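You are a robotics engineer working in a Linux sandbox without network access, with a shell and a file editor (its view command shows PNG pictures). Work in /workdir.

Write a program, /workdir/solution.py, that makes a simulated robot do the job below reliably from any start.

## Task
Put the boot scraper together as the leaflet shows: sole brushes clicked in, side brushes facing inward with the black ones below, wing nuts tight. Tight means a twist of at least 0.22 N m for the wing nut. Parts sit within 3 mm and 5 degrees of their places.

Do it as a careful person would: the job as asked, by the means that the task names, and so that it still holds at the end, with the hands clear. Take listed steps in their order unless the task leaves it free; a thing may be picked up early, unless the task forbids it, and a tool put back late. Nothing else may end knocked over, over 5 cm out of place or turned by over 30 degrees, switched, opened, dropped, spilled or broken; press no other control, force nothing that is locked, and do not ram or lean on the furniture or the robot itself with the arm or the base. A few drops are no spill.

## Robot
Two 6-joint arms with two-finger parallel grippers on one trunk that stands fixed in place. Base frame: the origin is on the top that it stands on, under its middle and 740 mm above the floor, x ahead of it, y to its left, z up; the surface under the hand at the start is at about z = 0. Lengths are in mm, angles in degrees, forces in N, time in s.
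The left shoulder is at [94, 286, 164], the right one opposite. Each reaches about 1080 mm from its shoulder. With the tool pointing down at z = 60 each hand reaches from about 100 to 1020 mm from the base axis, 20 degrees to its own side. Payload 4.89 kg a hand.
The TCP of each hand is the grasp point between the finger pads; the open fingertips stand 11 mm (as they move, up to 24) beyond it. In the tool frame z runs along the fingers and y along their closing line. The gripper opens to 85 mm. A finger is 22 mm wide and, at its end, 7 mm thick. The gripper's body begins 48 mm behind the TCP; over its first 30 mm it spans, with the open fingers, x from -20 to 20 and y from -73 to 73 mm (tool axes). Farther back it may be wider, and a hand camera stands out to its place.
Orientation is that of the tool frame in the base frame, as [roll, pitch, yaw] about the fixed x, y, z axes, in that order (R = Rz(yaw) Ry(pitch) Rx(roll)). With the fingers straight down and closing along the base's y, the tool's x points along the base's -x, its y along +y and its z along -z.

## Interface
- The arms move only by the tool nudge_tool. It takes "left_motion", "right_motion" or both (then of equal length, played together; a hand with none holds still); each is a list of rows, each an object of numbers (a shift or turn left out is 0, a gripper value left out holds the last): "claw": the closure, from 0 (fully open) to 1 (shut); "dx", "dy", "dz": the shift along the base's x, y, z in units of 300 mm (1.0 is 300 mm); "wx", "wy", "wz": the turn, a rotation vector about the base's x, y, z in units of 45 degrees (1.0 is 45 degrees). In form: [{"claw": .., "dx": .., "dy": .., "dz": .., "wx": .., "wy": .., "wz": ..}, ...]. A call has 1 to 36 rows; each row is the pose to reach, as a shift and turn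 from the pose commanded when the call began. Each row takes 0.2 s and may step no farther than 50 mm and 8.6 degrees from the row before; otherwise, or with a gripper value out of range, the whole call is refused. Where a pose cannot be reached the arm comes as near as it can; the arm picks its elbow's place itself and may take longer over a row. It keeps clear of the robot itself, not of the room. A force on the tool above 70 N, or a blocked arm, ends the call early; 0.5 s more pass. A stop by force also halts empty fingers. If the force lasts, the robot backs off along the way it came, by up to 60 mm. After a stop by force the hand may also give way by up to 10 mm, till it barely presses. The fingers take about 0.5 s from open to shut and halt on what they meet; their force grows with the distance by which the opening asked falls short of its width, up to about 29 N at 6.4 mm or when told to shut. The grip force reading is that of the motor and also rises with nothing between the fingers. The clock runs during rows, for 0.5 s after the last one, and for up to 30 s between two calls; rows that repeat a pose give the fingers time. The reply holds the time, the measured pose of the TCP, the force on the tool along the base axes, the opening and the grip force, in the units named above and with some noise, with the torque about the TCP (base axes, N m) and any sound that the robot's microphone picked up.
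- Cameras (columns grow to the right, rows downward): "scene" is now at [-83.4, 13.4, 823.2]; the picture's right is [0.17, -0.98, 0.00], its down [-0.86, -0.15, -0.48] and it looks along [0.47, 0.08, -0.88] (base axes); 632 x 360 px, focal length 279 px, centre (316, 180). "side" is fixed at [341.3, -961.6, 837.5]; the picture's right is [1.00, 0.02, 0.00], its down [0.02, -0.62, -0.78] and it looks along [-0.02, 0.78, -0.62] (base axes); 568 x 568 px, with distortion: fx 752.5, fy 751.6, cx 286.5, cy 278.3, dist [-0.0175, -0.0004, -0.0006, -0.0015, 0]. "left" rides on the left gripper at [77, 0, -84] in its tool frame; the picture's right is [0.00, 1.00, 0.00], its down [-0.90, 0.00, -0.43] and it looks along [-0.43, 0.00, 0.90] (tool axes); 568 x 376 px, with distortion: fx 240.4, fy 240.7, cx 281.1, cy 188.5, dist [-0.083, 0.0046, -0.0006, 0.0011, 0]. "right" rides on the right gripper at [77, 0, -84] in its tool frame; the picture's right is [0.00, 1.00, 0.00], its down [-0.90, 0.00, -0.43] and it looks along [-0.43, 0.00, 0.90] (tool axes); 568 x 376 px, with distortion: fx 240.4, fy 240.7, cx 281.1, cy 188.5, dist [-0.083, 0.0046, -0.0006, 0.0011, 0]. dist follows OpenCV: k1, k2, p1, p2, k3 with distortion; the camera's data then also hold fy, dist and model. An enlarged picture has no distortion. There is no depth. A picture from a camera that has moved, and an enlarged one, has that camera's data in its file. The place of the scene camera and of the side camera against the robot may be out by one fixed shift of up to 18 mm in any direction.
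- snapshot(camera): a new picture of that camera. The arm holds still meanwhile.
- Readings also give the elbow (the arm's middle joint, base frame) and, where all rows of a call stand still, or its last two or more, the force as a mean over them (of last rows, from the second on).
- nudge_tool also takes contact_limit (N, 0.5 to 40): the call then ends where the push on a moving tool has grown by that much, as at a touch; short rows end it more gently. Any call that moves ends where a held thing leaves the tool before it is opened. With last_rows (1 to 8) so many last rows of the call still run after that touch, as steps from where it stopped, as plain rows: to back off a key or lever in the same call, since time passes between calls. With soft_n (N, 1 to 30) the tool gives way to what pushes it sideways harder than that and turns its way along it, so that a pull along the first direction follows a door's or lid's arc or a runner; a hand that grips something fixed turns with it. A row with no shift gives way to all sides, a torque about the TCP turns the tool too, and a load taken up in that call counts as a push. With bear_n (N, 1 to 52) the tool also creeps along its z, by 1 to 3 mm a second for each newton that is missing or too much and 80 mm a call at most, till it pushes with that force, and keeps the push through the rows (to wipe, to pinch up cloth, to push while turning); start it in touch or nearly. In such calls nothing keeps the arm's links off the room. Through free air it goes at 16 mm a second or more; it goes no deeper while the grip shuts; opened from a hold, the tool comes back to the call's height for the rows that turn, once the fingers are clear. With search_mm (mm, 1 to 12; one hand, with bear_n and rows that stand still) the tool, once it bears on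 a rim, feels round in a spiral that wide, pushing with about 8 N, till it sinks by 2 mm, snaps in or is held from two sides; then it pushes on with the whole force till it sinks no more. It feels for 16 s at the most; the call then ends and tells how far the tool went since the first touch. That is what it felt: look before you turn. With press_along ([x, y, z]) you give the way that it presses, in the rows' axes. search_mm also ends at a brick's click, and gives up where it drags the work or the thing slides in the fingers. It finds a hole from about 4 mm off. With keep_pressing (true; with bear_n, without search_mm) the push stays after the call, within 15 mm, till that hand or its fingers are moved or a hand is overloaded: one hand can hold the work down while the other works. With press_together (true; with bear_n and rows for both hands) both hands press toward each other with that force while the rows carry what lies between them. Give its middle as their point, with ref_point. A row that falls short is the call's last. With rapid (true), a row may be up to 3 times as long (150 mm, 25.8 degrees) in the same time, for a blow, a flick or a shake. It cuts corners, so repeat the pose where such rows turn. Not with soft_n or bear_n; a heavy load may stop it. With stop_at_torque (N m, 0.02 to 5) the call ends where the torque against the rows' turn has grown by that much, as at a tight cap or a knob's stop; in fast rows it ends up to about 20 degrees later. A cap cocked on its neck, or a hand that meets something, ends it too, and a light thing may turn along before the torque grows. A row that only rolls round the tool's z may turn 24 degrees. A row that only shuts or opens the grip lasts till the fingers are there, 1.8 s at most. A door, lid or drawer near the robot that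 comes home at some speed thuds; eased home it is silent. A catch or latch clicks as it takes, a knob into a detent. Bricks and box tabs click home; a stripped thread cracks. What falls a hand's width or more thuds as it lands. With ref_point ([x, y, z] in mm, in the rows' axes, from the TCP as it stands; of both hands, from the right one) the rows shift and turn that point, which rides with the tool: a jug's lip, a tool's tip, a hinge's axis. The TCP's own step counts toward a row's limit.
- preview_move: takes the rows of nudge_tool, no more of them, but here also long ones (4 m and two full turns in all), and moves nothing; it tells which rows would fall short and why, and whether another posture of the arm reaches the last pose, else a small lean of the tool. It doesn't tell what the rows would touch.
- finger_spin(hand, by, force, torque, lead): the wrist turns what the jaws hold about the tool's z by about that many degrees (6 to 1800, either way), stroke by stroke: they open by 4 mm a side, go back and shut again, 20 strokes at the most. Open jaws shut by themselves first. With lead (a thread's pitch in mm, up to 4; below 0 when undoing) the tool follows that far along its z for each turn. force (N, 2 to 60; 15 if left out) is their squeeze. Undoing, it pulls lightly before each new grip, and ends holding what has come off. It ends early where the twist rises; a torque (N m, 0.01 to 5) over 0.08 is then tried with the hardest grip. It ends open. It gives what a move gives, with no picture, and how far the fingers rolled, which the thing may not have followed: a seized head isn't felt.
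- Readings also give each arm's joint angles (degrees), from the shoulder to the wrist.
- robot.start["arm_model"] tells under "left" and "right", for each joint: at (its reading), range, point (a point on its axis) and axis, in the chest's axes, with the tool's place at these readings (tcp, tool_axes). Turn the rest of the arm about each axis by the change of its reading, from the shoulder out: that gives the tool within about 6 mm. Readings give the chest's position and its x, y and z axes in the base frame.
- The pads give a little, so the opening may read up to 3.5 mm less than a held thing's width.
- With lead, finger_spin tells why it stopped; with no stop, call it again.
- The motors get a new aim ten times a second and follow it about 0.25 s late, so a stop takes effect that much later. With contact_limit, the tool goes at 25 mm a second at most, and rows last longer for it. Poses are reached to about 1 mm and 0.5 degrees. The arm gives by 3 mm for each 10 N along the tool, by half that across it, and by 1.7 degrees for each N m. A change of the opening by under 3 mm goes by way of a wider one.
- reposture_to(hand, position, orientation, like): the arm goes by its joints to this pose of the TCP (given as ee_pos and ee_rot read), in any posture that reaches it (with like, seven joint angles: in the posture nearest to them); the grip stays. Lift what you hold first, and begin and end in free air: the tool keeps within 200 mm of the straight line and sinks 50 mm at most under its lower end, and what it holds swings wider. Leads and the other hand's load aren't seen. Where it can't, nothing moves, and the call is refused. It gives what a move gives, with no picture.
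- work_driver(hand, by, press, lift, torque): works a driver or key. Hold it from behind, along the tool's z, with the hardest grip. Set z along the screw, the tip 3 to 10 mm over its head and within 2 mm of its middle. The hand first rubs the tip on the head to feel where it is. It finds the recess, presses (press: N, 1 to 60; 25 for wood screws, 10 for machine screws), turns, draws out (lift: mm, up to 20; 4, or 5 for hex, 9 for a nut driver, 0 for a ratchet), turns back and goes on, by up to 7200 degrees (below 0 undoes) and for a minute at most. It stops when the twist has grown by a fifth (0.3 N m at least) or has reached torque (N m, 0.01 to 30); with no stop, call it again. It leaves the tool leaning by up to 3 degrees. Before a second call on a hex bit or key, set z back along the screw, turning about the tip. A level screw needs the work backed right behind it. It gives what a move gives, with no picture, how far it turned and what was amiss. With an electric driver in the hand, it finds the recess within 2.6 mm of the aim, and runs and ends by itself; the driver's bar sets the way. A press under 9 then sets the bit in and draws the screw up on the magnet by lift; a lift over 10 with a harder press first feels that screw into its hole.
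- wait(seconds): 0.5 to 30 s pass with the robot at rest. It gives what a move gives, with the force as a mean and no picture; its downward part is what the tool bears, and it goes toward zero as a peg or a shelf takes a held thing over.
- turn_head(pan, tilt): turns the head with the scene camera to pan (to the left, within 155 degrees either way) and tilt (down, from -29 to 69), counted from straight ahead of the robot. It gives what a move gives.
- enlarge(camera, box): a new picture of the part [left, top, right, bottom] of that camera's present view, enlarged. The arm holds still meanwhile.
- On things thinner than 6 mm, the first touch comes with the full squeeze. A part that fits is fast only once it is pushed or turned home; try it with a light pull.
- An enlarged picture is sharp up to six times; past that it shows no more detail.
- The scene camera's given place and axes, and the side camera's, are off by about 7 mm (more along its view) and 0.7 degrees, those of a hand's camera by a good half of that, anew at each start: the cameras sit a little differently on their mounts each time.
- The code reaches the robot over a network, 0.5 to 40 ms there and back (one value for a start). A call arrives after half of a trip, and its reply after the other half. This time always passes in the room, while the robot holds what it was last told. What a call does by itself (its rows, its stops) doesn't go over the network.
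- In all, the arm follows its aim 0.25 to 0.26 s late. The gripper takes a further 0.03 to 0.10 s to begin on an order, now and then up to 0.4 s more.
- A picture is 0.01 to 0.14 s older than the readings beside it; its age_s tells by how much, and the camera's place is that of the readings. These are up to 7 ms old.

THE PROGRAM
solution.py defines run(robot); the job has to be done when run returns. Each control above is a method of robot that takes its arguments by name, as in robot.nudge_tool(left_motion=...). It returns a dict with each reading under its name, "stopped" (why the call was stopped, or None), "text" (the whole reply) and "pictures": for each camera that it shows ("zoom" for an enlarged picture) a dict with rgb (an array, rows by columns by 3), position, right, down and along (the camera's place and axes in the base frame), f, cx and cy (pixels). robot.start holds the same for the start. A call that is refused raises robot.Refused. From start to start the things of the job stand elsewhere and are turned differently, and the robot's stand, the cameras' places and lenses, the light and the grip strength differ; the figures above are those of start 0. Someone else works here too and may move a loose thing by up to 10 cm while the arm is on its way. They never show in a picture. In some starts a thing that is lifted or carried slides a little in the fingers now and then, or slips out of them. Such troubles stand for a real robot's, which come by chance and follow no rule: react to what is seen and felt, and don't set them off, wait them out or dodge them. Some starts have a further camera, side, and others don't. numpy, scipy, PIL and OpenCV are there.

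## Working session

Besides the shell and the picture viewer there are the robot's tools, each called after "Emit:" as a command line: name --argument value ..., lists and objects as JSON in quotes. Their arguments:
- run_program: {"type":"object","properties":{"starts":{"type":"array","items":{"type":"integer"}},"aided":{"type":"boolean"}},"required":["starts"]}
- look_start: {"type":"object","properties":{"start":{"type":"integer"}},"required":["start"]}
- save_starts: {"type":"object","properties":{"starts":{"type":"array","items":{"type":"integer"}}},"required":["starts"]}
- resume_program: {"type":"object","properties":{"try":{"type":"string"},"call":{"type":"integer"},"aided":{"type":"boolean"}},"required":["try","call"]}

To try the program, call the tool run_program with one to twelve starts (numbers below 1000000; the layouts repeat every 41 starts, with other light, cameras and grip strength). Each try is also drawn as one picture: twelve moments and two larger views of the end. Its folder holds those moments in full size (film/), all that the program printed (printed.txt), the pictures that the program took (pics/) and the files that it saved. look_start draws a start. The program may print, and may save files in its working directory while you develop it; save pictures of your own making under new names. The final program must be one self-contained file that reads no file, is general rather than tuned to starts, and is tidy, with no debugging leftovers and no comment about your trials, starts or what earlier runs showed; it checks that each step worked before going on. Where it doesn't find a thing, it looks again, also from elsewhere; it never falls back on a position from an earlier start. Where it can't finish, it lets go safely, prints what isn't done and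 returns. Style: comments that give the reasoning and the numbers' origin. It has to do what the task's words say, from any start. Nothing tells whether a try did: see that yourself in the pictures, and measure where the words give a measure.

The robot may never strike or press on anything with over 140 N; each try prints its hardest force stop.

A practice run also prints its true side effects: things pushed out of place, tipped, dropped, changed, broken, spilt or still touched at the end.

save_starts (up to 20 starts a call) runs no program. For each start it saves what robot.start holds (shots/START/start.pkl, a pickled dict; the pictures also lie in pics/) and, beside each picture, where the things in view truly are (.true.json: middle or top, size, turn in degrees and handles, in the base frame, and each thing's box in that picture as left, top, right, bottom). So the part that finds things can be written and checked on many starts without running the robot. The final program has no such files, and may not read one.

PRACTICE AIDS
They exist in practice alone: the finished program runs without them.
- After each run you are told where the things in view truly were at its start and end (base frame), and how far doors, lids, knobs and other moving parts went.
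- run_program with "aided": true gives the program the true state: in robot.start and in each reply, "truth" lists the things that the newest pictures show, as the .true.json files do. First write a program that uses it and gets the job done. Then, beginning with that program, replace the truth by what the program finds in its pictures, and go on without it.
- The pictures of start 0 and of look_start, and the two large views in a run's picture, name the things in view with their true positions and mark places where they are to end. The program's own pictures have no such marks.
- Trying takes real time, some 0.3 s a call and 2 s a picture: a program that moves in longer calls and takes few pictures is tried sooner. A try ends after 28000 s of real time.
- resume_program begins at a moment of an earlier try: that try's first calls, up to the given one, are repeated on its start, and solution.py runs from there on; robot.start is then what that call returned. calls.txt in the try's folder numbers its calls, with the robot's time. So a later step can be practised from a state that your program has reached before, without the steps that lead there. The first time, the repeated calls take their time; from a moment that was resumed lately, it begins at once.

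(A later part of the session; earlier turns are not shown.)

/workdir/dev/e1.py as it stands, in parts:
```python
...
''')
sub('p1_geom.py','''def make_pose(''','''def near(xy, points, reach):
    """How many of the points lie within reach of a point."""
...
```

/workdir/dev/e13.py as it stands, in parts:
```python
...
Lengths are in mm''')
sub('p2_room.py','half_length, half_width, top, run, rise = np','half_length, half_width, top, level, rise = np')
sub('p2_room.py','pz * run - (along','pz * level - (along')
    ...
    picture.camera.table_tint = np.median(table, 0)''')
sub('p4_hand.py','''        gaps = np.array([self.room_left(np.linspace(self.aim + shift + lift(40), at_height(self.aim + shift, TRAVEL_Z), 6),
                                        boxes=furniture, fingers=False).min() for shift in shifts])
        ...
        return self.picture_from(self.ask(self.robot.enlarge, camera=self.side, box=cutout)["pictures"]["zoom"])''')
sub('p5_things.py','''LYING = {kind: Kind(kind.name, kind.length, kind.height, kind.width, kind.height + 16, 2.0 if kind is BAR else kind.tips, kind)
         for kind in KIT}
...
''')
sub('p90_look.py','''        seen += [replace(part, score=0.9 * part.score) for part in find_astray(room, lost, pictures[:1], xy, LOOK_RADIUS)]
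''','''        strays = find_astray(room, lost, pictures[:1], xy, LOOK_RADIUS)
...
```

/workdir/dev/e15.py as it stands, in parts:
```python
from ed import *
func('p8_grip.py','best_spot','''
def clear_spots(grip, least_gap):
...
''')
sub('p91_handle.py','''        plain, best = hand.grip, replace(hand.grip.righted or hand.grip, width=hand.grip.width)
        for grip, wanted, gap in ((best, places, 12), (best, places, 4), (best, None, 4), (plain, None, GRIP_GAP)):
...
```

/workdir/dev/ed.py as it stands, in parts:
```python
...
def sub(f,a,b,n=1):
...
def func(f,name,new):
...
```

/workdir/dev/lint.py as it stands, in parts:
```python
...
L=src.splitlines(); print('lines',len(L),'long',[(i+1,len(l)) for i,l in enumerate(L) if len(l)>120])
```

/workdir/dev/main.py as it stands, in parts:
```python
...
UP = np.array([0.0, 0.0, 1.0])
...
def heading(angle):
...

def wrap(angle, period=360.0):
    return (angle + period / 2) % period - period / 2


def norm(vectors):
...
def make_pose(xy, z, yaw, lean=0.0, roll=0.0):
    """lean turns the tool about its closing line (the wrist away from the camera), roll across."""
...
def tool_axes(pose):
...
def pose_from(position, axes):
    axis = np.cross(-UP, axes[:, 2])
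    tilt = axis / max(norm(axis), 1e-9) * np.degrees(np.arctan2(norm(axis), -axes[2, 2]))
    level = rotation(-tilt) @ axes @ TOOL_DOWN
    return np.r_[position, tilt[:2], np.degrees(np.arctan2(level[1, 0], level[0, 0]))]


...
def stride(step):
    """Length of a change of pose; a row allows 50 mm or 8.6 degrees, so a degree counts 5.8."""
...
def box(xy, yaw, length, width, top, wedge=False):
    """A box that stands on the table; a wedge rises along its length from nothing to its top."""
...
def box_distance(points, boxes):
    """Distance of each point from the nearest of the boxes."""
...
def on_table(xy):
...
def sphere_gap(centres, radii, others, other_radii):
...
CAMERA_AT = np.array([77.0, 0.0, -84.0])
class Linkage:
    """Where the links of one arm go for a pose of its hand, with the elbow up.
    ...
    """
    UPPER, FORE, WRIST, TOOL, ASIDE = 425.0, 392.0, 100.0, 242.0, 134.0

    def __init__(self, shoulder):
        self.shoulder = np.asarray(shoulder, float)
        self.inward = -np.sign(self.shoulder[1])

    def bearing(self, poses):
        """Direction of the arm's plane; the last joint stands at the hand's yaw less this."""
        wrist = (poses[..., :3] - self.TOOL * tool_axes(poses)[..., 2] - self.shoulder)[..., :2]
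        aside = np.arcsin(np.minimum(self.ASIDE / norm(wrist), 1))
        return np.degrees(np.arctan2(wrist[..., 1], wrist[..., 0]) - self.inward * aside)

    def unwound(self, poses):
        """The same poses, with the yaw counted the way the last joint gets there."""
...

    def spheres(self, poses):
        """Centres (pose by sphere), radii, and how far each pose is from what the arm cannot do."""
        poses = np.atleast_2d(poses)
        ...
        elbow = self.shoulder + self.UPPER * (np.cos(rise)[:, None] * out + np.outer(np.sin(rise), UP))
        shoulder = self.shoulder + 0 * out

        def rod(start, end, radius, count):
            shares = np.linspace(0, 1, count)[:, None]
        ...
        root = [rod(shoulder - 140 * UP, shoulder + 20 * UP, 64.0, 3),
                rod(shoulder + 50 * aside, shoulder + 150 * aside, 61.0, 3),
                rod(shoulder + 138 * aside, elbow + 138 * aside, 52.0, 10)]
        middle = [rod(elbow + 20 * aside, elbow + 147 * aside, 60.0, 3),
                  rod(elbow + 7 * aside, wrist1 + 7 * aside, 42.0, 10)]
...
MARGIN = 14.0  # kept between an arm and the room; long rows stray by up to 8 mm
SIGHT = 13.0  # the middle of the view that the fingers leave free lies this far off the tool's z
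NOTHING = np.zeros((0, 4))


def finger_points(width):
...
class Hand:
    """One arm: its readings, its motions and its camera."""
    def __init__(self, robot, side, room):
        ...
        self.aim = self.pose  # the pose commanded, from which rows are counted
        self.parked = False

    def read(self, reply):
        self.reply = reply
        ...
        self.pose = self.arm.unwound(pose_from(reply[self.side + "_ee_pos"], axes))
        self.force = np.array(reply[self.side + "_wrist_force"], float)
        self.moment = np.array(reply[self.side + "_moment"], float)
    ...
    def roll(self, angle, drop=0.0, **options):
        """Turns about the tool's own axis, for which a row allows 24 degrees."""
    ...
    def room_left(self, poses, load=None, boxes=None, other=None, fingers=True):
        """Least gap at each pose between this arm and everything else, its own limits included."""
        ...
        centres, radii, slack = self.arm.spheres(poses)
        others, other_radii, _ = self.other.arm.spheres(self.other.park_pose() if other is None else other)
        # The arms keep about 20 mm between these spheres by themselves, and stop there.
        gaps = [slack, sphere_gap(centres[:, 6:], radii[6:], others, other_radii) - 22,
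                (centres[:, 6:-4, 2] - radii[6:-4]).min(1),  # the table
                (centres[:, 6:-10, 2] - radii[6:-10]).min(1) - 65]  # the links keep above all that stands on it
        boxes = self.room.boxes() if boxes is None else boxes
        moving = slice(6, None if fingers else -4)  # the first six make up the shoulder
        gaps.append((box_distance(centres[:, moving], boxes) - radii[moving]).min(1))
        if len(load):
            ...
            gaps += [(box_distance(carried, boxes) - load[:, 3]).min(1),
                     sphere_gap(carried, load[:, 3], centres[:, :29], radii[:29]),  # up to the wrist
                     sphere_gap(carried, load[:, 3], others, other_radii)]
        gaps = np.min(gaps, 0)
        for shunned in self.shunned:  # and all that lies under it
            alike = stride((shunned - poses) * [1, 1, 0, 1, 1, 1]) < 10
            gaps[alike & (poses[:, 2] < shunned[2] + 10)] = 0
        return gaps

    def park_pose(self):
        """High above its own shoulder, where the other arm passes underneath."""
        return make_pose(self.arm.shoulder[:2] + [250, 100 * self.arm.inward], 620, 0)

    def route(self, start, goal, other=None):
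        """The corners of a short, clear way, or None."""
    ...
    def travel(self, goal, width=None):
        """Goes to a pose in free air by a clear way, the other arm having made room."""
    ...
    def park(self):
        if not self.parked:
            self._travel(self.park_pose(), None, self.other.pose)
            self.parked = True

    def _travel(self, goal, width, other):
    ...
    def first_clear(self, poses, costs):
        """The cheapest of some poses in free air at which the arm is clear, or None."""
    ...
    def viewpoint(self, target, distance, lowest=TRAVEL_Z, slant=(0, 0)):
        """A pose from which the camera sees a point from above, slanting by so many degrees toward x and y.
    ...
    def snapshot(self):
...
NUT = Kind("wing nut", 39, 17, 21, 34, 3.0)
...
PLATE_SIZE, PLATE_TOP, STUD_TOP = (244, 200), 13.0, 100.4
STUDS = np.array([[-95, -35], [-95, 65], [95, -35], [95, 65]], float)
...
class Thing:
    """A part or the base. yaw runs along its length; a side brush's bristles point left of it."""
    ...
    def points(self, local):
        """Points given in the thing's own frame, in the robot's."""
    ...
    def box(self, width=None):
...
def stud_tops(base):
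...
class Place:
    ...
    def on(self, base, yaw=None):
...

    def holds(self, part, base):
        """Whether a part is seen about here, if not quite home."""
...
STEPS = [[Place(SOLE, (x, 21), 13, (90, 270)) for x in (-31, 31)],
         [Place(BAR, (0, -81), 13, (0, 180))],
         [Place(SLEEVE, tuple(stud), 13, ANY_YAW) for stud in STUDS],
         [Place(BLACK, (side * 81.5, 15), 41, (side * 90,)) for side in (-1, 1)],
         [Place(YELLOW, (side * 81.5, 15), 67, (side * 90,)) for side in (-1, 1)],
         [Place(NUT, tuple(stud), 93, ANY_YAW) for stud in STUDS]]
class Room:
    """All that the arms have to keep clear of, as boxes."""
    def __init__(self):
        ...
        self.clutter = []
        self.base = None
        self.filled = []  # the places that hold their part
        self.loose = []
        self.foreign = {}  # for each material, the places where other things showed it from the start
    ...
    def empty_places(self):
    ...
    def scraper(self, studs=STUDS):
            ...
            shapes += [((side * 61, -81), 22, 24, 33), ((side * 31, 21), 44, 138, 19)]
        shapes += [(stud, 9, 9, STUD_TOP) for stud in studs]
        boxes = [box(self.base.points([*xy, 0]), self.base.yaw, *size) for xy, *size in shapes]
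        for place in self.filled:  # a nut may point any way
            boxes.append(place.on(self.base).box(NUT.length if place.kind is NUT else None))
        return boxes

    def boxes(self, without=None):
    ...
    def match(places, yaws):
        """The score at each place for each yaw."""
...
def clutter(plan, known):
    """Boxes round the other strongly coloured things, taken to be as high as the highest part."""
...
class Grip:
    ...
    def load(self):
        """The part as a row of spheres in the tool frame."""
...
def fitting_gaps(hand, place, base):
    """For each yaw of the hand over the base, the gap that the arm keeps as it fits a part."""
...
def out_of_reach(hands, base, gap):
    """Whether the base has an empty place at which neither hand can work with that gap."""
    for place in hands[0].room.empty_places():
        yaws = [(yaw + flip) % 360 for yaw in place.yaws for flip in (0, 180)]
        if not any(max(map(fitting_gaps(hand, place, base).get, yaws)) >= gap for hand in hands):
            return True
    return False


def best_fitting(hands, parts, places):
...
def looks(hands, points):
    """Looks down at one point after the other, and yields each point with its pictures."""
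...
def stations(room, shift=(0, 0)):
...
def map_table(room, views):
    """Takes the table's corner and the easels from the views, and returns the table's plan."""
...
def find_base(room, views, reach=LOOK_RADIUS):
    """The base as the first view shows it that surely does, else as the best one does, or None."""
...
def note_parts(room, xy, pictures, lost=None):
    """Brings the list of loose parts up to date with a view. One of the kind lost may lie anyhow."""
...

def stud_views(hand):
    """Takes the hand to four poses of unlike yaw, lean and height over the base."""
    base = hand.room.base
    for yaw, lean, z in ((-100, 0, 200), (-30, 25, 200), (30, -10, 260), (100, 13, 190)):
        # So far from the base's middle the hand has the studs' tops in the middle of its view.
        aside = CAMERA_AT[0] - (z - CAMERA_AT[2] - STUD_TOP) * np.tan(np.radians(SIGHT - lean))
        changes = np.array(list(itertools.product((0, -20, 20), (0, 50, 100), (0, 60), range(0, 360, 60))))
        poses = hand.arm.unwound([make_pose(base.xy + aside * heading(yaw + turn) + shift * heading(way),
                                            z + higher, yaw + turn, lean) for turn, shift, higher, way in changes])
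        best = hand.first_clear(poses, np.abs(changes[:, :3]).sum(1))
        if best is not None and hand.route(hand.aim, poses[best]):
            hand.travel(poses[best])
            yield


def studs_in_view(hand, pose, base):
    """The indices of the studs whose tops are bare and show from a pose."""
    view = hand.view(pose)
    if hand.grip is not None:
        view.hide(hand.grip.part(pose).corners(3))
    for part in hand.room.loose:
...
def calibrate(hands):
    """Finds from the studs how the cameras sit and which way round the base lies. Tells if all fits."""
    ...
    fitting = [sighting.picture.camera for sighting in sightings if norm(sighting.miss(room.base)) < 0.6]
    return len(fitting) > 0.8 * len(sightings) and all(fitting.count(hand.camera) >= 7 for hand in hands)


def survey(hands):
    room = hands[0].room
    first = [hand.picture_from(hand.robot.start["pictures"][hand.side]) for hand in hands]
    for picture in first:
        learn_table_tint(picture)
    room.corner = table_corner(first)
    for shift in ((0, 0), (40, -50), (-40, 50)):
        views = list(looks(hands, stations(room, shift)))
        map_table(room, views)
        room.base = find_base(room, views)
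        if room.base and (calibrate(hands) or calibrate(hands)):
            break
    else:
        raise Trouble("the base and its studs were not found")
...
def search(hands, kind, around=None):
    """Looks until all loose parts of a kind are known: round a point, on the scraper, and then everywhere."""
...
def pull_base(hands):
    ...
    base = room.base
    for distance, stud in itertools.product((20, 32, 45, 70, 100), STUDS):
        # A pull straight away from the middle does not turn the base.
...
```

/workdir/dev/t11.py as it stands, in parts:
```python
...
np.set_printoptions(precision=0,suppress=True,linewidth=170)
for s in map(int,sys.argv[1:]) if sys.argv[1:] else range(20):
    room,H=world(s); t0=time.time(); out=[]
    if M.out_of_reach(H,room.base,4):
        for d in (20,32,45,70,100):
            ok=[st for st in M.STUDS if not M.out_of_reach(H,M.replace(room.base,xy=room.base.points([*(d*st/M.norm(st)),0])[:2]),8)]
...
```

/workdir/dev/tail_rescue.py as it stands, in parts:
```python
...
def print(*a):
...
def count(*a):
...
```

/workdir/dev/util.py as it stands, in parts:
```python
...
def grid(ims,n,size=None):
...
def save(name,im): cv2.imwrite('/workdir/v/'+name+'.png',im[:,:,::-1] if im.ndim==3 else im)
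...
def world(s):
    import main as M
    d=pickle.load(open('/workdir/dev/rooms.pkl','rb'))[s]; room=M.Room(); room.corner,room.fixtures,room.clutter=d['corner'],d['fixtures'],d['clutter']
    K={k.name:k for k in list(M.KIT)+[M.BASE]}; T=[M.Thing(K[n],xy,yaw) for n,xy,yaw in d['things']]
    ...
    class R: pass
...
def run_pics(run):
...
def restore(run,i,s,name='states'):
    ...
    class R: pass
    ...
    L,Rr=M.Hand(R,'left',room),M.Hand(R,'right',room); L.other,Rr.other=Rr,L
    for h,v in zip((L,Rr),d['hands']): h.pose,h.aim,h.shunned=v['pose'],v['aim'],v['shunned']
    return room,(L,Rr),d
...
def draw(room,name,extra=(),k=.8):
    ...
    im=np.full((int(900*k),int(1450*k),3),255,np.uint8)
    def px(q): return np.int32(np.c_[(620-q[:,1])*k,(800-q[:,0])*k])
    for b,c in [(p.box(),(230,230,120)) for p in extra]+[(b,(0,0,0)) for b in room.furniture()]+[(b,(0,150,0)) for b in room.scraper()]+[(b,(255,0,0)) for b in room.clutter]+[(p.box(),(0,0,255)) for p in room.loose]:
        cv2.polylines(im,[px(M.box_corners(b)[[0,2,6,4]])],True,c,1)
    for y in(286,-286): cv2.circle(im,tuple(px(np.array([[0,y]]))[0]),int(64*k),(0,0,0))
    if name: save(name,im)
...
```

```bash
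cd /workdir/dev; cat > t56.py <<'E'
from util import *; import main as M, re, itertools, sys
from scipy.spatial.transform import Rotation as R
np.set_printoptions(precision=0,suppress=True,linewidth=200)
arm=M.Linkage([60,420,164]); A=list(itertools.chain(*M.STEPS))
for d in sorted(glob.glob('/workdir/runs/0[12]*_start*')):
    s=int(d.split('start')[1])%41
    if s not in (1,3,12,18,20,25,26,27,4,21) or not os.path.exists(d+'/all.txt'): continue
    room=M.Room(); prev=None; worst=(99,)
    for l in open(d+'/all.txt'):
        if m:=re.search(r'calibrate \w+ \[\s*([-\d.]+)\s+([-\d.]+)\s*\] ([-\d.]+)',l): room.base=M.Thing(M.BASE,np.array([float(m[1]),float(m[2])]),float(m[3])); break
    if room.base is None: continue
    for l in open(d+'/all.txt'):
        if m:=re.search(r'pulled \[\s*([-\d.]+)\s+([-\d.]+)\s*\]',l): room.base.xy=np.array([float(m[1]),float(m[2])])
        if m:=re.search(r'FITTED (.*?) (\(.*\))',l):
            xy=eval(m[2]); room.filled+=[p for p in A if p.kind.name==m[1] and np.allclose(p.xy,xy)]
        if m:=re.match(r'\s+(\d+) [\d.]+ l r\d+ (?:\{.*\})? ?(\[.*?\]) (\[.*?\])',l):
            pose=arm.unwound(M.pose_from(np.array(eval(m[2])),R.from_euler('xyz',eval(m[3]),degrees=True).as_matrix()))
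            if prev is not None and M.stride(pose-prev)>20:
                P=np.linspace(prev,pose,40); c,r,_=arm.spheres(P); u=c[:,15]-c[:,6]; u/=M.norm(u)[:,None]; heel=c[:,6]-28*u
                g=M.box_distance(heel,room.scraper())-60; h=M.box_distance(c[:,3:6],room.scraper()).min(1)-61
                i=g.argmin()
                if g[i]<worst[0]: worst=(round(float(g[i]),1),'housing',round(float(h.min()),1),'call',m[1],'filled',len(room.filled),'bearing %.0f'%arm.bearing(P[i]),'rise %.0f'%np.degrees(np.arcsin(u[i,2])))
            prev=pose
    print(d[14:],s,*worst)
E
python3 t56.py; grep -l "leant" /workdir/runs/*/printed.txt /workdir/runs/*/log.txt
```

```text
018_start1 1 19.0 housing 36.6 call 14 filled 0 bearing 54 rise 61
018_start3 3 55.2 housing 65.2 call 118 filled 0 bearing 70 rise 66
018_start4 4 38.3 housing 42.9 call 224 filled 5 bearing 72 rise 63
019_start1 1 18.7 housing 36.4 call 11 filled 0 bearing 54 rise 61
019_start12 12 36.8 housing 52.7 call 11 filled 0 bearing 52 rise 60
019_start3 3 40.9 housing 43.9 call 310 filled 1 bearing 104 rise 74
020_start12 12 12.8 housing 25.8 call 681 filled 13 bearing 67 rise 67
020_start18 18 11.4 housing 24.1 call 724 filled 14 bearing 63 rise 79
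020_start3 3 18.0 housing 26.5 call 749 filled 14 bearing 94 rise 60
021_start1 1 6.4 housing 14.5 call 122 filled 0 bearing 70 rise 51
022_start1 1 19.1 housing 36.9 call 11 filled 0 bearing 54 rise 61
022_start4 4 50.1 housing 69.4 call 641 filled 4 bearing 45 rise 66
023_start42 1 19.9 housing 37.7 call 14 filled 0 bearing 54 rise 61
023_start44 3 54.0 housing 60.8 call 1026 filled 1 bearing 94 rise 58
023_start45 4 37.7 housing 43.0 call 625 filled 2 bearing 71 rise 53
023_start53 12 32.0 housing 36.1 call 294 filled 2 bearing 68 rise 56
024_start44 3 25.5 housing 26.6 call 270 filled 0 bearing 92 rise 32
024_start45 4 37.0 housing 40.6 call 607 filled 0 bearing 75 rise 72
024_start53 12 19.3 housing 24.8 call 191 filled 0 bearing 72 rise 61
025_start124 1 20.8 housing 38.8 call 14 filled 0 bearing 53 rise 61
025_start126 3 31.7 housing 36.8 call 695 filled 14 bearing 68 rise 75
025_start127 4 37.2 housing 50.4 call 775 filled 14 bearing 51 rise 56
026_start135 12 13.3 housing 25.7 call 721 filled 10 bearing 69 rise 73
026_start141 18 22.6 housing 27.4 call 14 filled 0 bearing 51 rise 61
026_start165 1 20.3 housing 38.1 call 11 filled 0 bearing 53 rise 61
026_start167 3 22.8 housing 30.6 call 883 filled 9 bearing 99 rise 68
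029_start20 20 8.0 housing 18.1 call 88 filled 0 bearing 73 rise 89
029_start21 21 22.0 housing 30.0 call 672 filled 13 bearing 50 rise 82
029_start25 25 10.5 housing 27.0 call 14 filled 0 bearing 68 rise 80
029_start26 26 -4.7 housing 23.3 call 183 filled 0 bearing 114 rise 54
029_start27 27 7.5 housing 18.7 call 170 filled 0 bearing 101 rise 71
/workdir/runs/004_start0/printed.txt
/workdir/runs/004_start2/printed.txt
/workdir/runs/004_start6/printed.txt
/workdir/runs/005_start0/printed.txt
/workdir/runs/030_start26/printed.txt
```

```bash
cd /workdir/dev; cat > e16.py <<'E'
from ed import *
f='p2_room.py'
sub(f,'''    UPPER, FORE, WRIST, TOOL, ASIDE = 425.0, 392.0, 100.0, 242.0, 134.0
''','''    UPPER, FORE, WRIST, TOOL, ASIDE = 425.0, 392.0, 100.0, 242.0, 134.0
    # The upper arm ends in a ball whose middle lies behind the second axis. This heel hangs
    # lower than the tops of the studs, and goes round with the arm.
    HEEL_BACK, HEEL_RADIUS = 28.0, 60.0
''')
sub(f,'''    def spheres(self, poses):
''','''    def heel_gaps(self, directions, boxes):
        """Gaps round the heel at its lowest, when it lies in these directions from the first axis."""
        centres = self.shoulder + on_table(138 * heading(directions)) - self.HEEL_BACK * UP
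        return box_distance(centres, boxes) - self.HEEL_RADIUS

    def spheres(self, poses):
''')
sub(f,'''        shoulder = self.shoulder + 0 * out
''','''        shoulder = self.shoulder + 0 * out
        heel = shoulder + 138 * aside - (elbow - shoulder) * self.HEEL_BACK / self.UPPER
''')
sub(f,'''                rod(shoulder + 50 * aside, shoulder + 150 * aside, 61.0, 3),
''','''                rod(shoulder + 50 * aside, shoulder + 150 * aside, 61.0, 3),
                rod(heel, heel, self.HEEL_RADIUS, 1),
''')
sub(f,'''        wrist = (poses[..., :3] - self.TOOL * tool_axes(poses)[..., 2] - self.shoulder)[..., :2]
        aside = np.arcsin(np.minimum(self.ASIDE / norm(wrist), 1))
        return np.degrees(np.arctan2(wrist[..., 1], wrist[..., 0]) - self.inward * aside)
''','''        wrist = (poses[..., :3] - self.TOOL * tool_axes(poses)[..., 2] - self.shoulder)[..., :2]
        return direction(wrist) - self.inward * np.degrees(np.arcsin(np.minimum(self.ASIDE / norm(wrist), 1)))
''')
f='p1_geom.py'
sub(f,'''def wrap(angle''','''def direction(vectors):
    return np.degrees(np.arctan2(vectors[..., 1], vectors[..., 0]))


def wrap(angle''')
sub(f,'np.degrees(np.arctan2(level[1, 0], level[0, 0]))','direction(level[:, 0])')

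f='p4_hand.py'
sub(f,'''        self.parked = False

    def read''','''        # Berths lie high above the own shoulder, where the other arm passes underneath; the first is the best.
        self.berths = np.array([make_pose(self.arm.shoulder[:2] + 270 * heading(turn + 22 * self.arm.inward), 620, turn)
                                for turn in -self.arm.inward * np.arange(0, 121, 20)])
        self.berth, self.parked = self.berths[0], False

    def read''')
sub(f,'''        self.force = np.array(''','''        self.heel = direction(self.arm.spheres(self.pose)[0][0, HEEL] - self.arm.shoulder)
        self.force = np.array(''')
sub(f,'''NOTHING = np.zeros((0, 4))
''','''NOTHING = np.zeros((0, 4))
HEEL = 6  # its place among an arm's spheres; those before it make up the shoulder
''')
sub(f,'''self.other.park_pose() if other''','''self.other.berth if other''')
sub(f,'''        gaps = [slack, sphere_gap(centres[:, 6:], radii[6:], others, other_radii) - 22,
                (centres[:, 6:-4, 2] - radii[6:-4]).min(1),  # the table
                (centres[:, 6:-10, 2] - radii[6:-10]).min(1) - 65]  # the links keep above all that stands on it
        boxes = self.room.boxes() if boxes is None else boxes
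        moving = slice(6, None if fingers else -4)  # the first six make up the shoulder
''','''        heights = (centres[..., 2] - radii)[:, HEEL + 1:]
        gaps = [slack, sphere_gap(centres[:, HEEL:], radii[HEEL:], others, other_radii) - 22,
                heights[:, :-4].min(1),  # the table
                heights[:, :-10].min(1) - 65]  # the links keep above all that stands on it
        boxes = self.room.boxes() if boxes is None else boxes
        moving = slice(HEEL + 1, None if fingers else -4)
''')
sub(f,'centres[:, :29], radii[:29]','centres[:, :30], radii[:30]')
sub(f,'''        gaps = np.min(gaps, 0)
        for shunned''','''        gaps = np.min(gaps, 0)
        swings = wrap(direction(centres[:, HEEL] - self.arm.shoulder) - self.heel)
        gaps[(-swings > self.free_swing(-1, boxes)) | (swings > self.free_swing(1, boxes))] = -20
        for shunned''')
sub(f,'''    def park_pose(self):
        """High above its own shoulder, where the other arm passes underneath."""
        return make_pose(self.arm.shoulder[:2] + [250, 100 * self.arm.inward], 620, 0)
''','''    def free_swing(self, way, boxes):
        """How far the arm can swing one way round before its heel closes in on a box."""
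        turns = np.arange(0, 181, 2)
        gaps = self.arm.heel_gaps(self.heel + way * turns, boxes)
        return turns[1:][gaps[1:] <= min(3, gaps[0])].min(initial=181) - 1
''')
sub(f,'''            self._travel(self.park_pose(), None, self.other.pose)
''','''            self.berth = self.berths[self.first_clear(self.berths, range(len(self.berths))) or 0]
            self._travel(self.berth, None, self.other.pose)
''')

f='p5_things.py'
sub(f,'''    def holds(self, part, base):''','''    def box(self, base):
        return self.on(base).box(NUT.length if self.kind is NUT else None)  # a nut may point any way

    def holds(self, part, base):''')
sub(f,'''        self.base = None
''','''        self.base = None
        self.calibrated = False  # till then the base is known to 8 mm only, and not which way round it lies
''')
sub(f,'''        shapes += [(stud, 9, 9, STUD_TOP) for stud in studs]
        boxes = [box(self.base.points([*xy, 0]), self.base.yaw, *size) for xy, *size in shapes]
        for place in self.filled:  # a nut may point any way
            boxes.append(place.on(self.base).box(NUT.length if place.kind is NUT else None))
        return boxes
''','''        if self.calibrated:
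            shapes += [(stud, 9, 9, STUD_TOP) for stud in studs]
        else:
            shapes += [(stud, 24, 24, STUD_TOP) for stud in (*STUDS, *-STUDS)]
        boxes = [box(self.base.points([*xy, 0]), self.base.yaw, *size) for xy, *size in shapes]
        return boxes + [place.box(self.base) for place in self.filled]
''')

f='p8_grip.py'
sub(f,'''    """Whether the base has an empty place at which neither hand can work with that gap."""
''','''    """Whether the base has an empty place at which neither hand can work with that gap.

    Nor will it do if an arm's heel cannot swing past the finished scraper.
    """
    finished = [place.box(base) for place in itertools.chain(*STEPS)]
    if any(hand.arm.heel_gaps(np.arange(0, 360, 3), finished).min() < gap for hand in hands):
        return True
''')

f='p90_look.py'
func(f,'stud_views','''
def stud_views(hand):
    """Takes the hand to four poses of unlike yaw, lean and height over the base, or else near it."""
    base = hand.room.base
    for yaw, lean, z in ((-100, 0, 200), (-30, 25, 200), (30, -10, 260), (100, 13, 190)):
        # So far from the base's middle the hand has the studs' tops in the middle of its view.
        aside = CAMERA_AT[0] - (z - CAMERA_AT[2] - STUD_TOP) * np.tan(np.radians(SIGHT - lean))
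        changes = np.array(list(itertools.product((0, -20, 20), (0, 50, 100), (0, 60), range(0, 360, 60))))
        poses = hand.arm.unwound([make_pose(base.xy + aside * heading(yaw + turn) + shift * heading(way),
                                            z + higher, yaw + turn, lean) for turn, shift, higher, way in changes])
        best = hand.first_clear(poses, np.abs(changes[:, :3]).sum(1))
        if best is not None:
            view = [poses[best]]
        else:
            slant = 25 * heading(direction(hand.arm.shoulder[:2] - base.xy) + 0.6 * yaw)
            view = hand.viewpoint(stud_tops(base).mean(0), z + 60, slant=slant)
        if view and hand.route(hand.aim, view[0]):
            hand.travel(view[0])
            yield
''')
sub(f,'''    return len(fitting) > 0.8 * len(sightings) and all(fitting.count(hand.camera) >= 7 for hand in hands)
''','''    return len(fitting) > 0.8 * len(sightings) and all(fitting.count(hand.camera) >= 7 for hand in hands)


def look_about(hand):
    """Pictures to both sides, for which only the wrist turns, and only as far as it is clear."""
    start, pictures = hand.aim, []
    for side in (-1, 1):
        poses = np.linspace(start, np.r_[start[:5], hand.arm.bearing(start) + 150 * side], 16)
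        gaps = hand.room_left(poses, other=hand.other.pose)
        clear = poses[np.minimum.accumulate(gaps) >= min(MARGIN, gaps[0])]
        hand.roll(clear[-1, 5] - hand.aim[5])
        pictures.append(hand.snapshot())
    return pictures
''')
sub(f,'''    for shift in ((0, 0), (40, -50), (-40, 50)):
        views = list(looks(hands, stations(room, shift)))
        map_table(room, views)
        room.base = find_base(room, views)
        if room.base and (calibrate(hands) or calibrate(hands)):
            break
''','''    # The kit lies on the left. Before that arm swings, it has to know of any studs beside its heel.
    room.base = find_base(room, [(hands[0].arm.shoulder[:2] + [200, 0], first[:1] + look_about(hands[0]))])
    for shift in ((0, 0), (40, -50), (-40, 50)):
        try:
            views = list(looks(hands, stations(room, shift)))
            map_table(room, views)
            room.base = find_base(room, views) or room.base
            room.calibrated = room.base is not None and (calibrate(hands) or calibrate(hands))
        except Trouble as trouble:
            print(f"{trouble}; trying again")
        if room.calibrated:
            break
''')
f='p91_handle.py'
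sub(f,'(20, 32, 45, 70, 100)','(20, 32, 45, 70, 100, 120)')
E
python3 e16.py; ./build.sh; python3 lint.py; grep -n "park_pose" *.py ../src/*.py | grep -v "^main\|solution_\|^e[0-9]"
cat > mk_rooms2.py <<'E'
from util import *
import main as M
R=pickle.load(open('rooms.pkl','rb'))
for s in range(20,30):
    run=f'029_start{s}'; P=run_pics(run); L=[p for p in P if p.tag=='look_down'][:16]
    last={p.meta['side']:p.camera.mount for p in P}
    for p in L: p.camera.mount=last[p.meta['side']]
    room=M.Room(); room.calibrated=True
    views=[(L[i].arg,L[i:i+2]) for i in range(0,len(L),2)]
    import re
    m=re.search(r'calibrate \w+ \[\s*([-\d.]+)\s+([-\d.]+)\s*\] ([-\d.]+)',open(f'/workdir/runs/{run}/log.txt').read()); room.base=M.Thing(M.BASE,np.array([float(m[1]),float(m[2])]),float(m[3]))
    plan=M.map_table(room,views)
    for v in views: M.note_parts(room,*v)
    room.clutter=M.clutter(plan,room.boxes())
    print(s,room.corner,len(room.loose),len(room.clutter))
    R[s]=dict(corner=room.corner,fixtures=room.fixtures,clutter=room.clutter,things=[(t.kind.name,t.xy,t.yaw) for t in room.loose+[room.base]])
pickle.dump(R,open('rooms.pkl','wb'))
E
python3 mk_rooms2.py
```

```text
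unused top ['run']
Trouble unused [] []
BaseLost unused [] []
PartLost unused [] []
PartMissing unused [] []
Linkage unused [] []
Camera unused [] []
Picture unused [] []
Plan unused [] []
Hand unused [] []
Kind unused [] []
Thing unused [] []
Place unused [] []
Room unused [] []
Outline unused [] []
Sighting unused [] []
Grip unused [] []
undefined []
lines 2312 long []
t12.py:9:        o,orr,_=h.other.arm.spheres(h.other.park_pose()); g=np.linalg.norm(c[6:-4,None]-o[0],axis=-1)-r[6:-4,None]-orr-10; a,b=np.unravel_index(g.argmin(),g.shape)
t17.py:4:room,H=world(7); H[1].pose=H[1].park_pose()
t18.py:6:    p=R.arm.unwound(np.array(p,float)); c,r,sl=R.arm.spheres(p); o,ro,_=L.arm.spheres(L.park_pose())
t18.py:8:room,H=world(9); L,R=H; R.pose=R.park_pose()
t19.py:6:o,ro,_=L.arm.spheres(L.park_pose()); out=[]
t25.py:25:                h=g.hand; h.grip=g.righted; out.append('route %s'%(h.route(M.at_height(g.pose(part),180),M.at_height(g.righted.pose(spot),180),h.other.park_pose()) is not None))
t3.py:15:    print(k,room.corner,room.corner[1]-b[1],L.room_left(L.pose,other=R.pose),R.room_left(R.pose,other=L.pose),len(R.route(R.pose,R.park_pose(),other=L.pose)),len(L.route(L.pose,L.park_pose(),other=R.pose)),'%.2f %.2f'%(t1-t,time.time()-t1),[(None if v is None else v[1]) for v in [L.viewpoint(np.array([x,room.corner[1]-y,20]),400,300) for x in (225,520) for y in (170,430)]])
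20 [736. 936.] 15 16
21 [736. 636.] 15 13
22 [736. 536.] 15 14
23 [736. 632.] 15 10
24 [736. 536.] 15 15
25 [736. 936.] 15 13
26 [ 740. 1036.] 15 14
27 [736. 836.] 15 10
28 [736. 536.] 15 12
29 [736. 536.] 15 13
```

Emit:
save_starts --starts '[20,21,22,23,24,25,26,27,28,29,66,67,68]'

```text
shots/20: start.pkl, pics/000_scene.true.json, pics/000_right.true.json, pics/000_left.true.json, pics/000_side.true.json
shots/21: start.pkl, pics/000_scene.true.json, pics/000_right.true.json, pics/000_left.true.json, pics/000_side.true.json
shots/22: start.pkl, pics/000_scene.true.json, pics/000_right.true.json, pics/000_left.true.json, pics/000_side.true.json
shots/23: start.pkl, pics/000_scene.true.json, pics/000_right.true.json, pics/000_left.true.json, pics/000_side.true.json
shots/24: start.pkl, pics/000_scene.true.json, pics/000_right.true.json, pics/000_left.true.json, pics/000_side.true.json
shots/25: start.pkl, pics/000_scene.true.json, pics/000_right.true.json, pics/000_left.true.json, pics/000_side.true.json
shots/26: start.pkl, pics/000_scene.true.json, pics/000_right.true.json, pics/000_left.true.json, pics/000_side.true.json
shots/27: start.pkl, pics/000_scene.true.json, pics/000_right.true.json, pics/000_left.true.json, pics/000_side.true.json
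shots/28: start.pkl, pics/000_scene.true.json, pics/000_right.true.json, pics/000_left.true.json, pics/000_side.true.json
shots/29: start.pkl, pics/000_scene.true.json, pics/000_right.true.json, pics/000_left.true.json, pics/000_side.true.json
shots/66: start.pkl, pics/000_scene.true.json, pics/000_right.true.json, pics/000_left.true.json, pics/000_side.true.json
shots/67: start.pkl, pics/000_scene.true.json, pics/000_right.true.json, pics/000_left.true.json, pics/000_side.true.json
shots/68: start.pkl, pics/000_scene.true.json, pics/000_right.true.json, pics/000_left.true.json, pics/000_side.true.json
```

```bash
cd /workdir/dev; sed -i 's/room=M.Room(); room.corner,room.fixtures/room=M.Room(); room.calibrated=True; room.corner,room.fixtures/' util.py; sed -i "s/for h,v in zip((L,Rr),d\['hands'\]): h.pose,h.aim,h.shunned=v\['pose'\],v\['aim'\],v\['shunned'\]/for h,v in zip((L,Rr),d['hands']): h.pose,h.aim,h.shunned=v['pose'],v['aim'],v['shunned']; h.heel=M.direction(h.arm.spheres(h.pose)[0][0,M.HEEL]-h.arm.shoulder)/" util.py; sed -i 's/(20,32,45,70,100)/(20,32,45,70,100,120)/; s/out_of_reach(H,room.base,4)/out_of_reach(H,room.base,5)/; s/range(20)/range(30)/' t11.py
cat > t57.py <<'E'
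from util import *; import main as M, itertools
np.set_printoptions(precision=0,suppress=True,linewidth=200)
for s in list(range(30))+[66,67,68]:
    room,H=world(s%41); st=start(s)
    class R: start=st
    L=M.Hand(R,'left',room); L.other=H[1]
    fin=[p.box(room.base) for p in itertools.chain(*M.STEPS)]
    g=L.arm.heel_gaps(np.arange(0,360,3),fin).min()
    if g<40:
        a=[L.free_swing(w,room.boxes()) for w in(-1,1)]; room.calibrated=False; b=[L.free_swing(w,room.boxes()) for w in(-1,1)]
        print(s,'finished gap %.1f'%g,st['left_ee_pos'],'bearing %.0f heel %.0f'%(L.arm.bearing(L.pose),L.heel),a,b)
E
python3 t57.py; (python3 t11.py 1 3 12 18 > o1.txt & python3 t11.py 20 25 26 27 > o2.txt; wait); cat o1.txt o2.txt
```

```text
0 finished gap 39.1 [418.4, 373.5, 297.6] bearing 14 heel -71 [np.int64(163), np.int64(125)] [np.int64(163), np.int64(125)]
1 finished gap -15.7 [496.3, 558.8, 331.6] bearing 35 heel -54 [np.int64(180), np.int64(180)] [np.int64(180), np.int64(15)]
3 finished gap 0.6 [145.4, 662.2, 308.1] bearing 102 heel 19 [np.int64(180), np.int64(180)] [np.int64(1), np.int64(180)]
4 finished gap 17.3 [492.6, 625.0, 370.7] bearing 42 heel -48 [np.int64(180), np.int64(180)] [np.int64(180), np.int64(180)]
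9 finished gap 36.1 [461.2, 454.5, 283.3] bearing 24 heel -63 [np.int64(171), np.int64(117)] [np.int64(171), np.int64(117)]
12 finished gap -2.3 [352.2, 481.4, 308.2] bearing 38 heel -45 [np.int64(180), np.int64(180)] [np.int64(180), np.int64(13)]
15 finished gap 31.6 [526.8, 432.0, 347.0] bearing 18 heel -71 [np.int64(165), np.int64(127)] [np.int64(165), np.int64(127)]
16 finished gap 25.6 [378.0, 525.8, 384.5] bearing 42 heel -43 [np.int64(180), np.int64(180)] [np.int64(180), np.int64(180)]
18 finished gap -7.9 [156.7, 670.7, 315.0] bearing 99 heel 16 [np.int64(180), np.int64(180)] [np.int64(180), np.int64(1)]
20 finished gap -17.2 [505.0, 548.8, 375.5] bearing 33 heel -56 [np.int64(180), np.int64(180)] [np.int64(180), np.int64(21)]
21 finished gap 12.8 [378.5, 554.8, 329.9] bearing 46 heel -40 [np.int64(180), np.int64(180)] [np.int64(180), np.int64(180)]
25 finished gap -38.0 [499.5, 602.2, 284.5] bearing 39 heel -50 [np.int64(180), np.int64(35)] [np.int64(180), np.int64(17)]
26 finished gap -38.1 [207.9, 913.3, 357.0] bearing 88 heel -2 [np.int64(180), np.int64(27)] [np.int64(180), np.int64(23)]
27 finished gap -17.0 [391.1, 518.5, 340.8] bearing 39 heel -46 [np.int64(180), np.int64(180)] [np.int64(180), np.int64(1)]
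66 finished gap -37.8 [407.5, 513.3, 381.6] bearing 37 heel -49 [np.int64(180), np.int64(33)] [np.int64(180), np.int64(17)]
67 finished gap -38.2 [206.8, 924.1, 370.8] bearing 89 heel -2 [np.int64(180), np.int64(27)] [np.int64(180), np.int64(23)]
68 finished gap -16.8 [201.1, 740.8, 359.0] bearing 89 heel 3 [np.int64(180), np.int64(180)] [np.int64(33), np.int64(1)]
1 25s DRAG 45 [array([95., 65.])] way:['yellow side brush'] [sole [144. 613.] l12 [ -0. -12.   0.]->[545. -19.]] [sleeve [346. 667.] l0 [0. 0. 0.]->[470. 231.]]
3 39s DRAG 32 [array([-95.,  65.])] way:['black side brush'] (sole brush 47) [scraper [463. 461.] l0 [0. 0. 0.]->[195. 106.]] (sleeve 33) [wing [634. 100.] l17 [  0.  12. 180.]->[320. 581.]] [wing [123. 612.] l51 [-9. 35. 15.]->[320. 206.]]
12 46s DRAG 20 [array([95., 65.])] way:[] [sleeve [607. 527.] l25 [ 21. -12.  60.]->[470. 256.]] (black side brush 52) [yellow [276. 101.] l59 [15.  0.  0.]->[320. 456.]] [wing [253. 696.] l35 [  0.  12. 180.]->[320.  81.]] [wing [615.   8.] l46 [ 0. 24.  0.]->[320.  81.]]
18 14s DRAG 45 [array([-95.,  65.])] way:[] (scraper bar 47) [black [209. 599.] l12 [ -0. -12.   0.]->[295. 631.]] [wing [325. 800.] l24 [ -0. -24.   0.]->[345. 606.]]
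20 18s DRAG 70 [array([95., 65.])] way:['yellow side brush', 'black side brush'] [scraper [478. 475.] l0 [0. 0. 0.]->[270. 181.]]
25 14s DRAG 100 [array([ 95., -35.])] way:['yellow side brush', 'scraper bar'] (sleeve 49) [wing [421. 889.] l19 [ -0. -12.   0.]->[345. 281.]]
26 76s DRAG 120 [array([-95., -35.])] way:['scraper bar'] (sole brush 30) [sole [267. 980.] l30 [15.  0.  0.]->[195. 656.]] (black side brush 32) [yellow [241. 393.] r0 [ -0.   0. 180.]->[320. 406.]] [wing [560. 292.] l24 [ -0. -24.   0.]->[370. 431.]] [wing [581. 811.] l46 [ 0. 24.  0.]->[370. 431.]] [wing [455. 198.] l52 [ 0.  0. 90.]->[370. 431.]]
27 17s DRAG 120 [array([95., 65.])] way:['yellow side brush', 'sleeve', 'scraper bar'] [sole [352.  13.] l55 [0. 0. 0.]->[420. 456.]] [black [243. 556.] l12 [ -0. -12.   0.]->[295.  81.]]
```

```bash
cd /workdir/dev; cat > t58.py <<'E'
from util import *; import main as M, itertools, sys
np.set_printoptions(precision=0,suppress=True,linewidth=200)
ims=[]
for s in map(int,sys.argv[1:]):
    room,H=world(s); b=room.base; print('layout',s,b.xy,b.yaw)
    for dx in (0,15,30,45,60,80,100):
        row=[]
        for dy in (-100,-75,-50,-25,0,25,50,75,100):
            g=M.replace(b,xy=b.xy+[dx,dy]); fin=[p.box(g) for p in itertools.chain(*M.STEPS)]
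            hg=H[0].arm.heel_gaps(np.arange(0,360,3),fin).min()
            worst=min(max(max(map(M.fitting_gaps(h,p,g).get,[(y+f)%360 for y in p.yaws for f in (0,180)])) for h in H) for p in room.empty_places() if p.kind in (M.NUT,M.SOLE,M.BAR,M.BLACK)) if hg>0 else 0
            row.append('%4.0f/%-3.0f'%(hg,worst))
        print('%4d'%dx,' '.join(row),flush=True)
    im=draw(room,None,k=.6); cv2.circle(im,(int((620-420)*.6),int((800-60)*.6)),int(198*.6),(200,0,200)); ims.append(im)
E
sed -i 's/np.c_\[(620-q\[:,1\])\*k/np.c_[(1080-q[:,1])*k/; s/for y in(286,-286): cv2.circle(im,tuple(px(np.array(\[\[0,y\]\]))\[0\]),int(64\*k),(0,0,0))/for r in(64,198): cv2.circle(im,tuple(px(np.array([[60,420]]))[0]),int(r*k),(0,0,0))/' util.py
(python3 t58.py 27 > o1.txt & python3 t58.py 26 > o2.txt; wait); cat o1.txt o2.txt; python3 -c "
from util import *
save('a',grid([draw(world(s)[0],None,k=.5) for s in (27,26,20,25)],2))"
```

```text
layout 27 [277. 383.] 264.96
   0  -18/0    -20/0    -21/0    -21/0    -17/0    -15/0    -24/0    -29/0    -31/0  
  15   -5/0     -7/0     -8/0     -8/0     -4/0     -3/0    -12/0    -17/0    -20/0  
  30    9/-10    7/-7     6/-1     6/-0     8/4      7/9      1/4     -4/0     -7/0  
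  45   24/4     22/7     20/12    19/14    20/20    19/24    14/-2    10/-0     7/-35
  60   37/17    35/21    33/28    32/30    33/36    31/31    26/-8    24/-7    21/-12
  80   55/37    53/40    51/47    50/47    50/41    48/28    44/1     41/4     39/4  
 100   74/47    70/47    68/47    66/47    64/38    63/20    61/16    59/19    58/23 
layout 26 [266. 574.] 167.74
   0  -38/0    -37/0    -38/0    -38/0    -38/0    -38/0    -26/0     -7/0     15/9  
  15  -38/0    -38/0    -38/0    -38/0    -38/0    -35/0    -20/0     -1/0     21/15 
  30  -38/0    -38/0    -38/0    -38/0    -38/0    -29/0    -13/0      6/1     27/23 
  45  -38/0    -38/0    -38/0    -38/0    -33/0    -21/0     -4/0     14/10    34/32 
  60  -38/0    -38/0    -37/0    -33/0    -24/0    -11/0      5/1     23/21    42/42 
  80  -32/0    -31/0    -27/0    -20/0    -10/0      3/-0    18/16    35/35    54/47 
 100  -16/0    -15/0    -11/0     -4/0      6/3     18/17    33/33    49/47    67/47 
```

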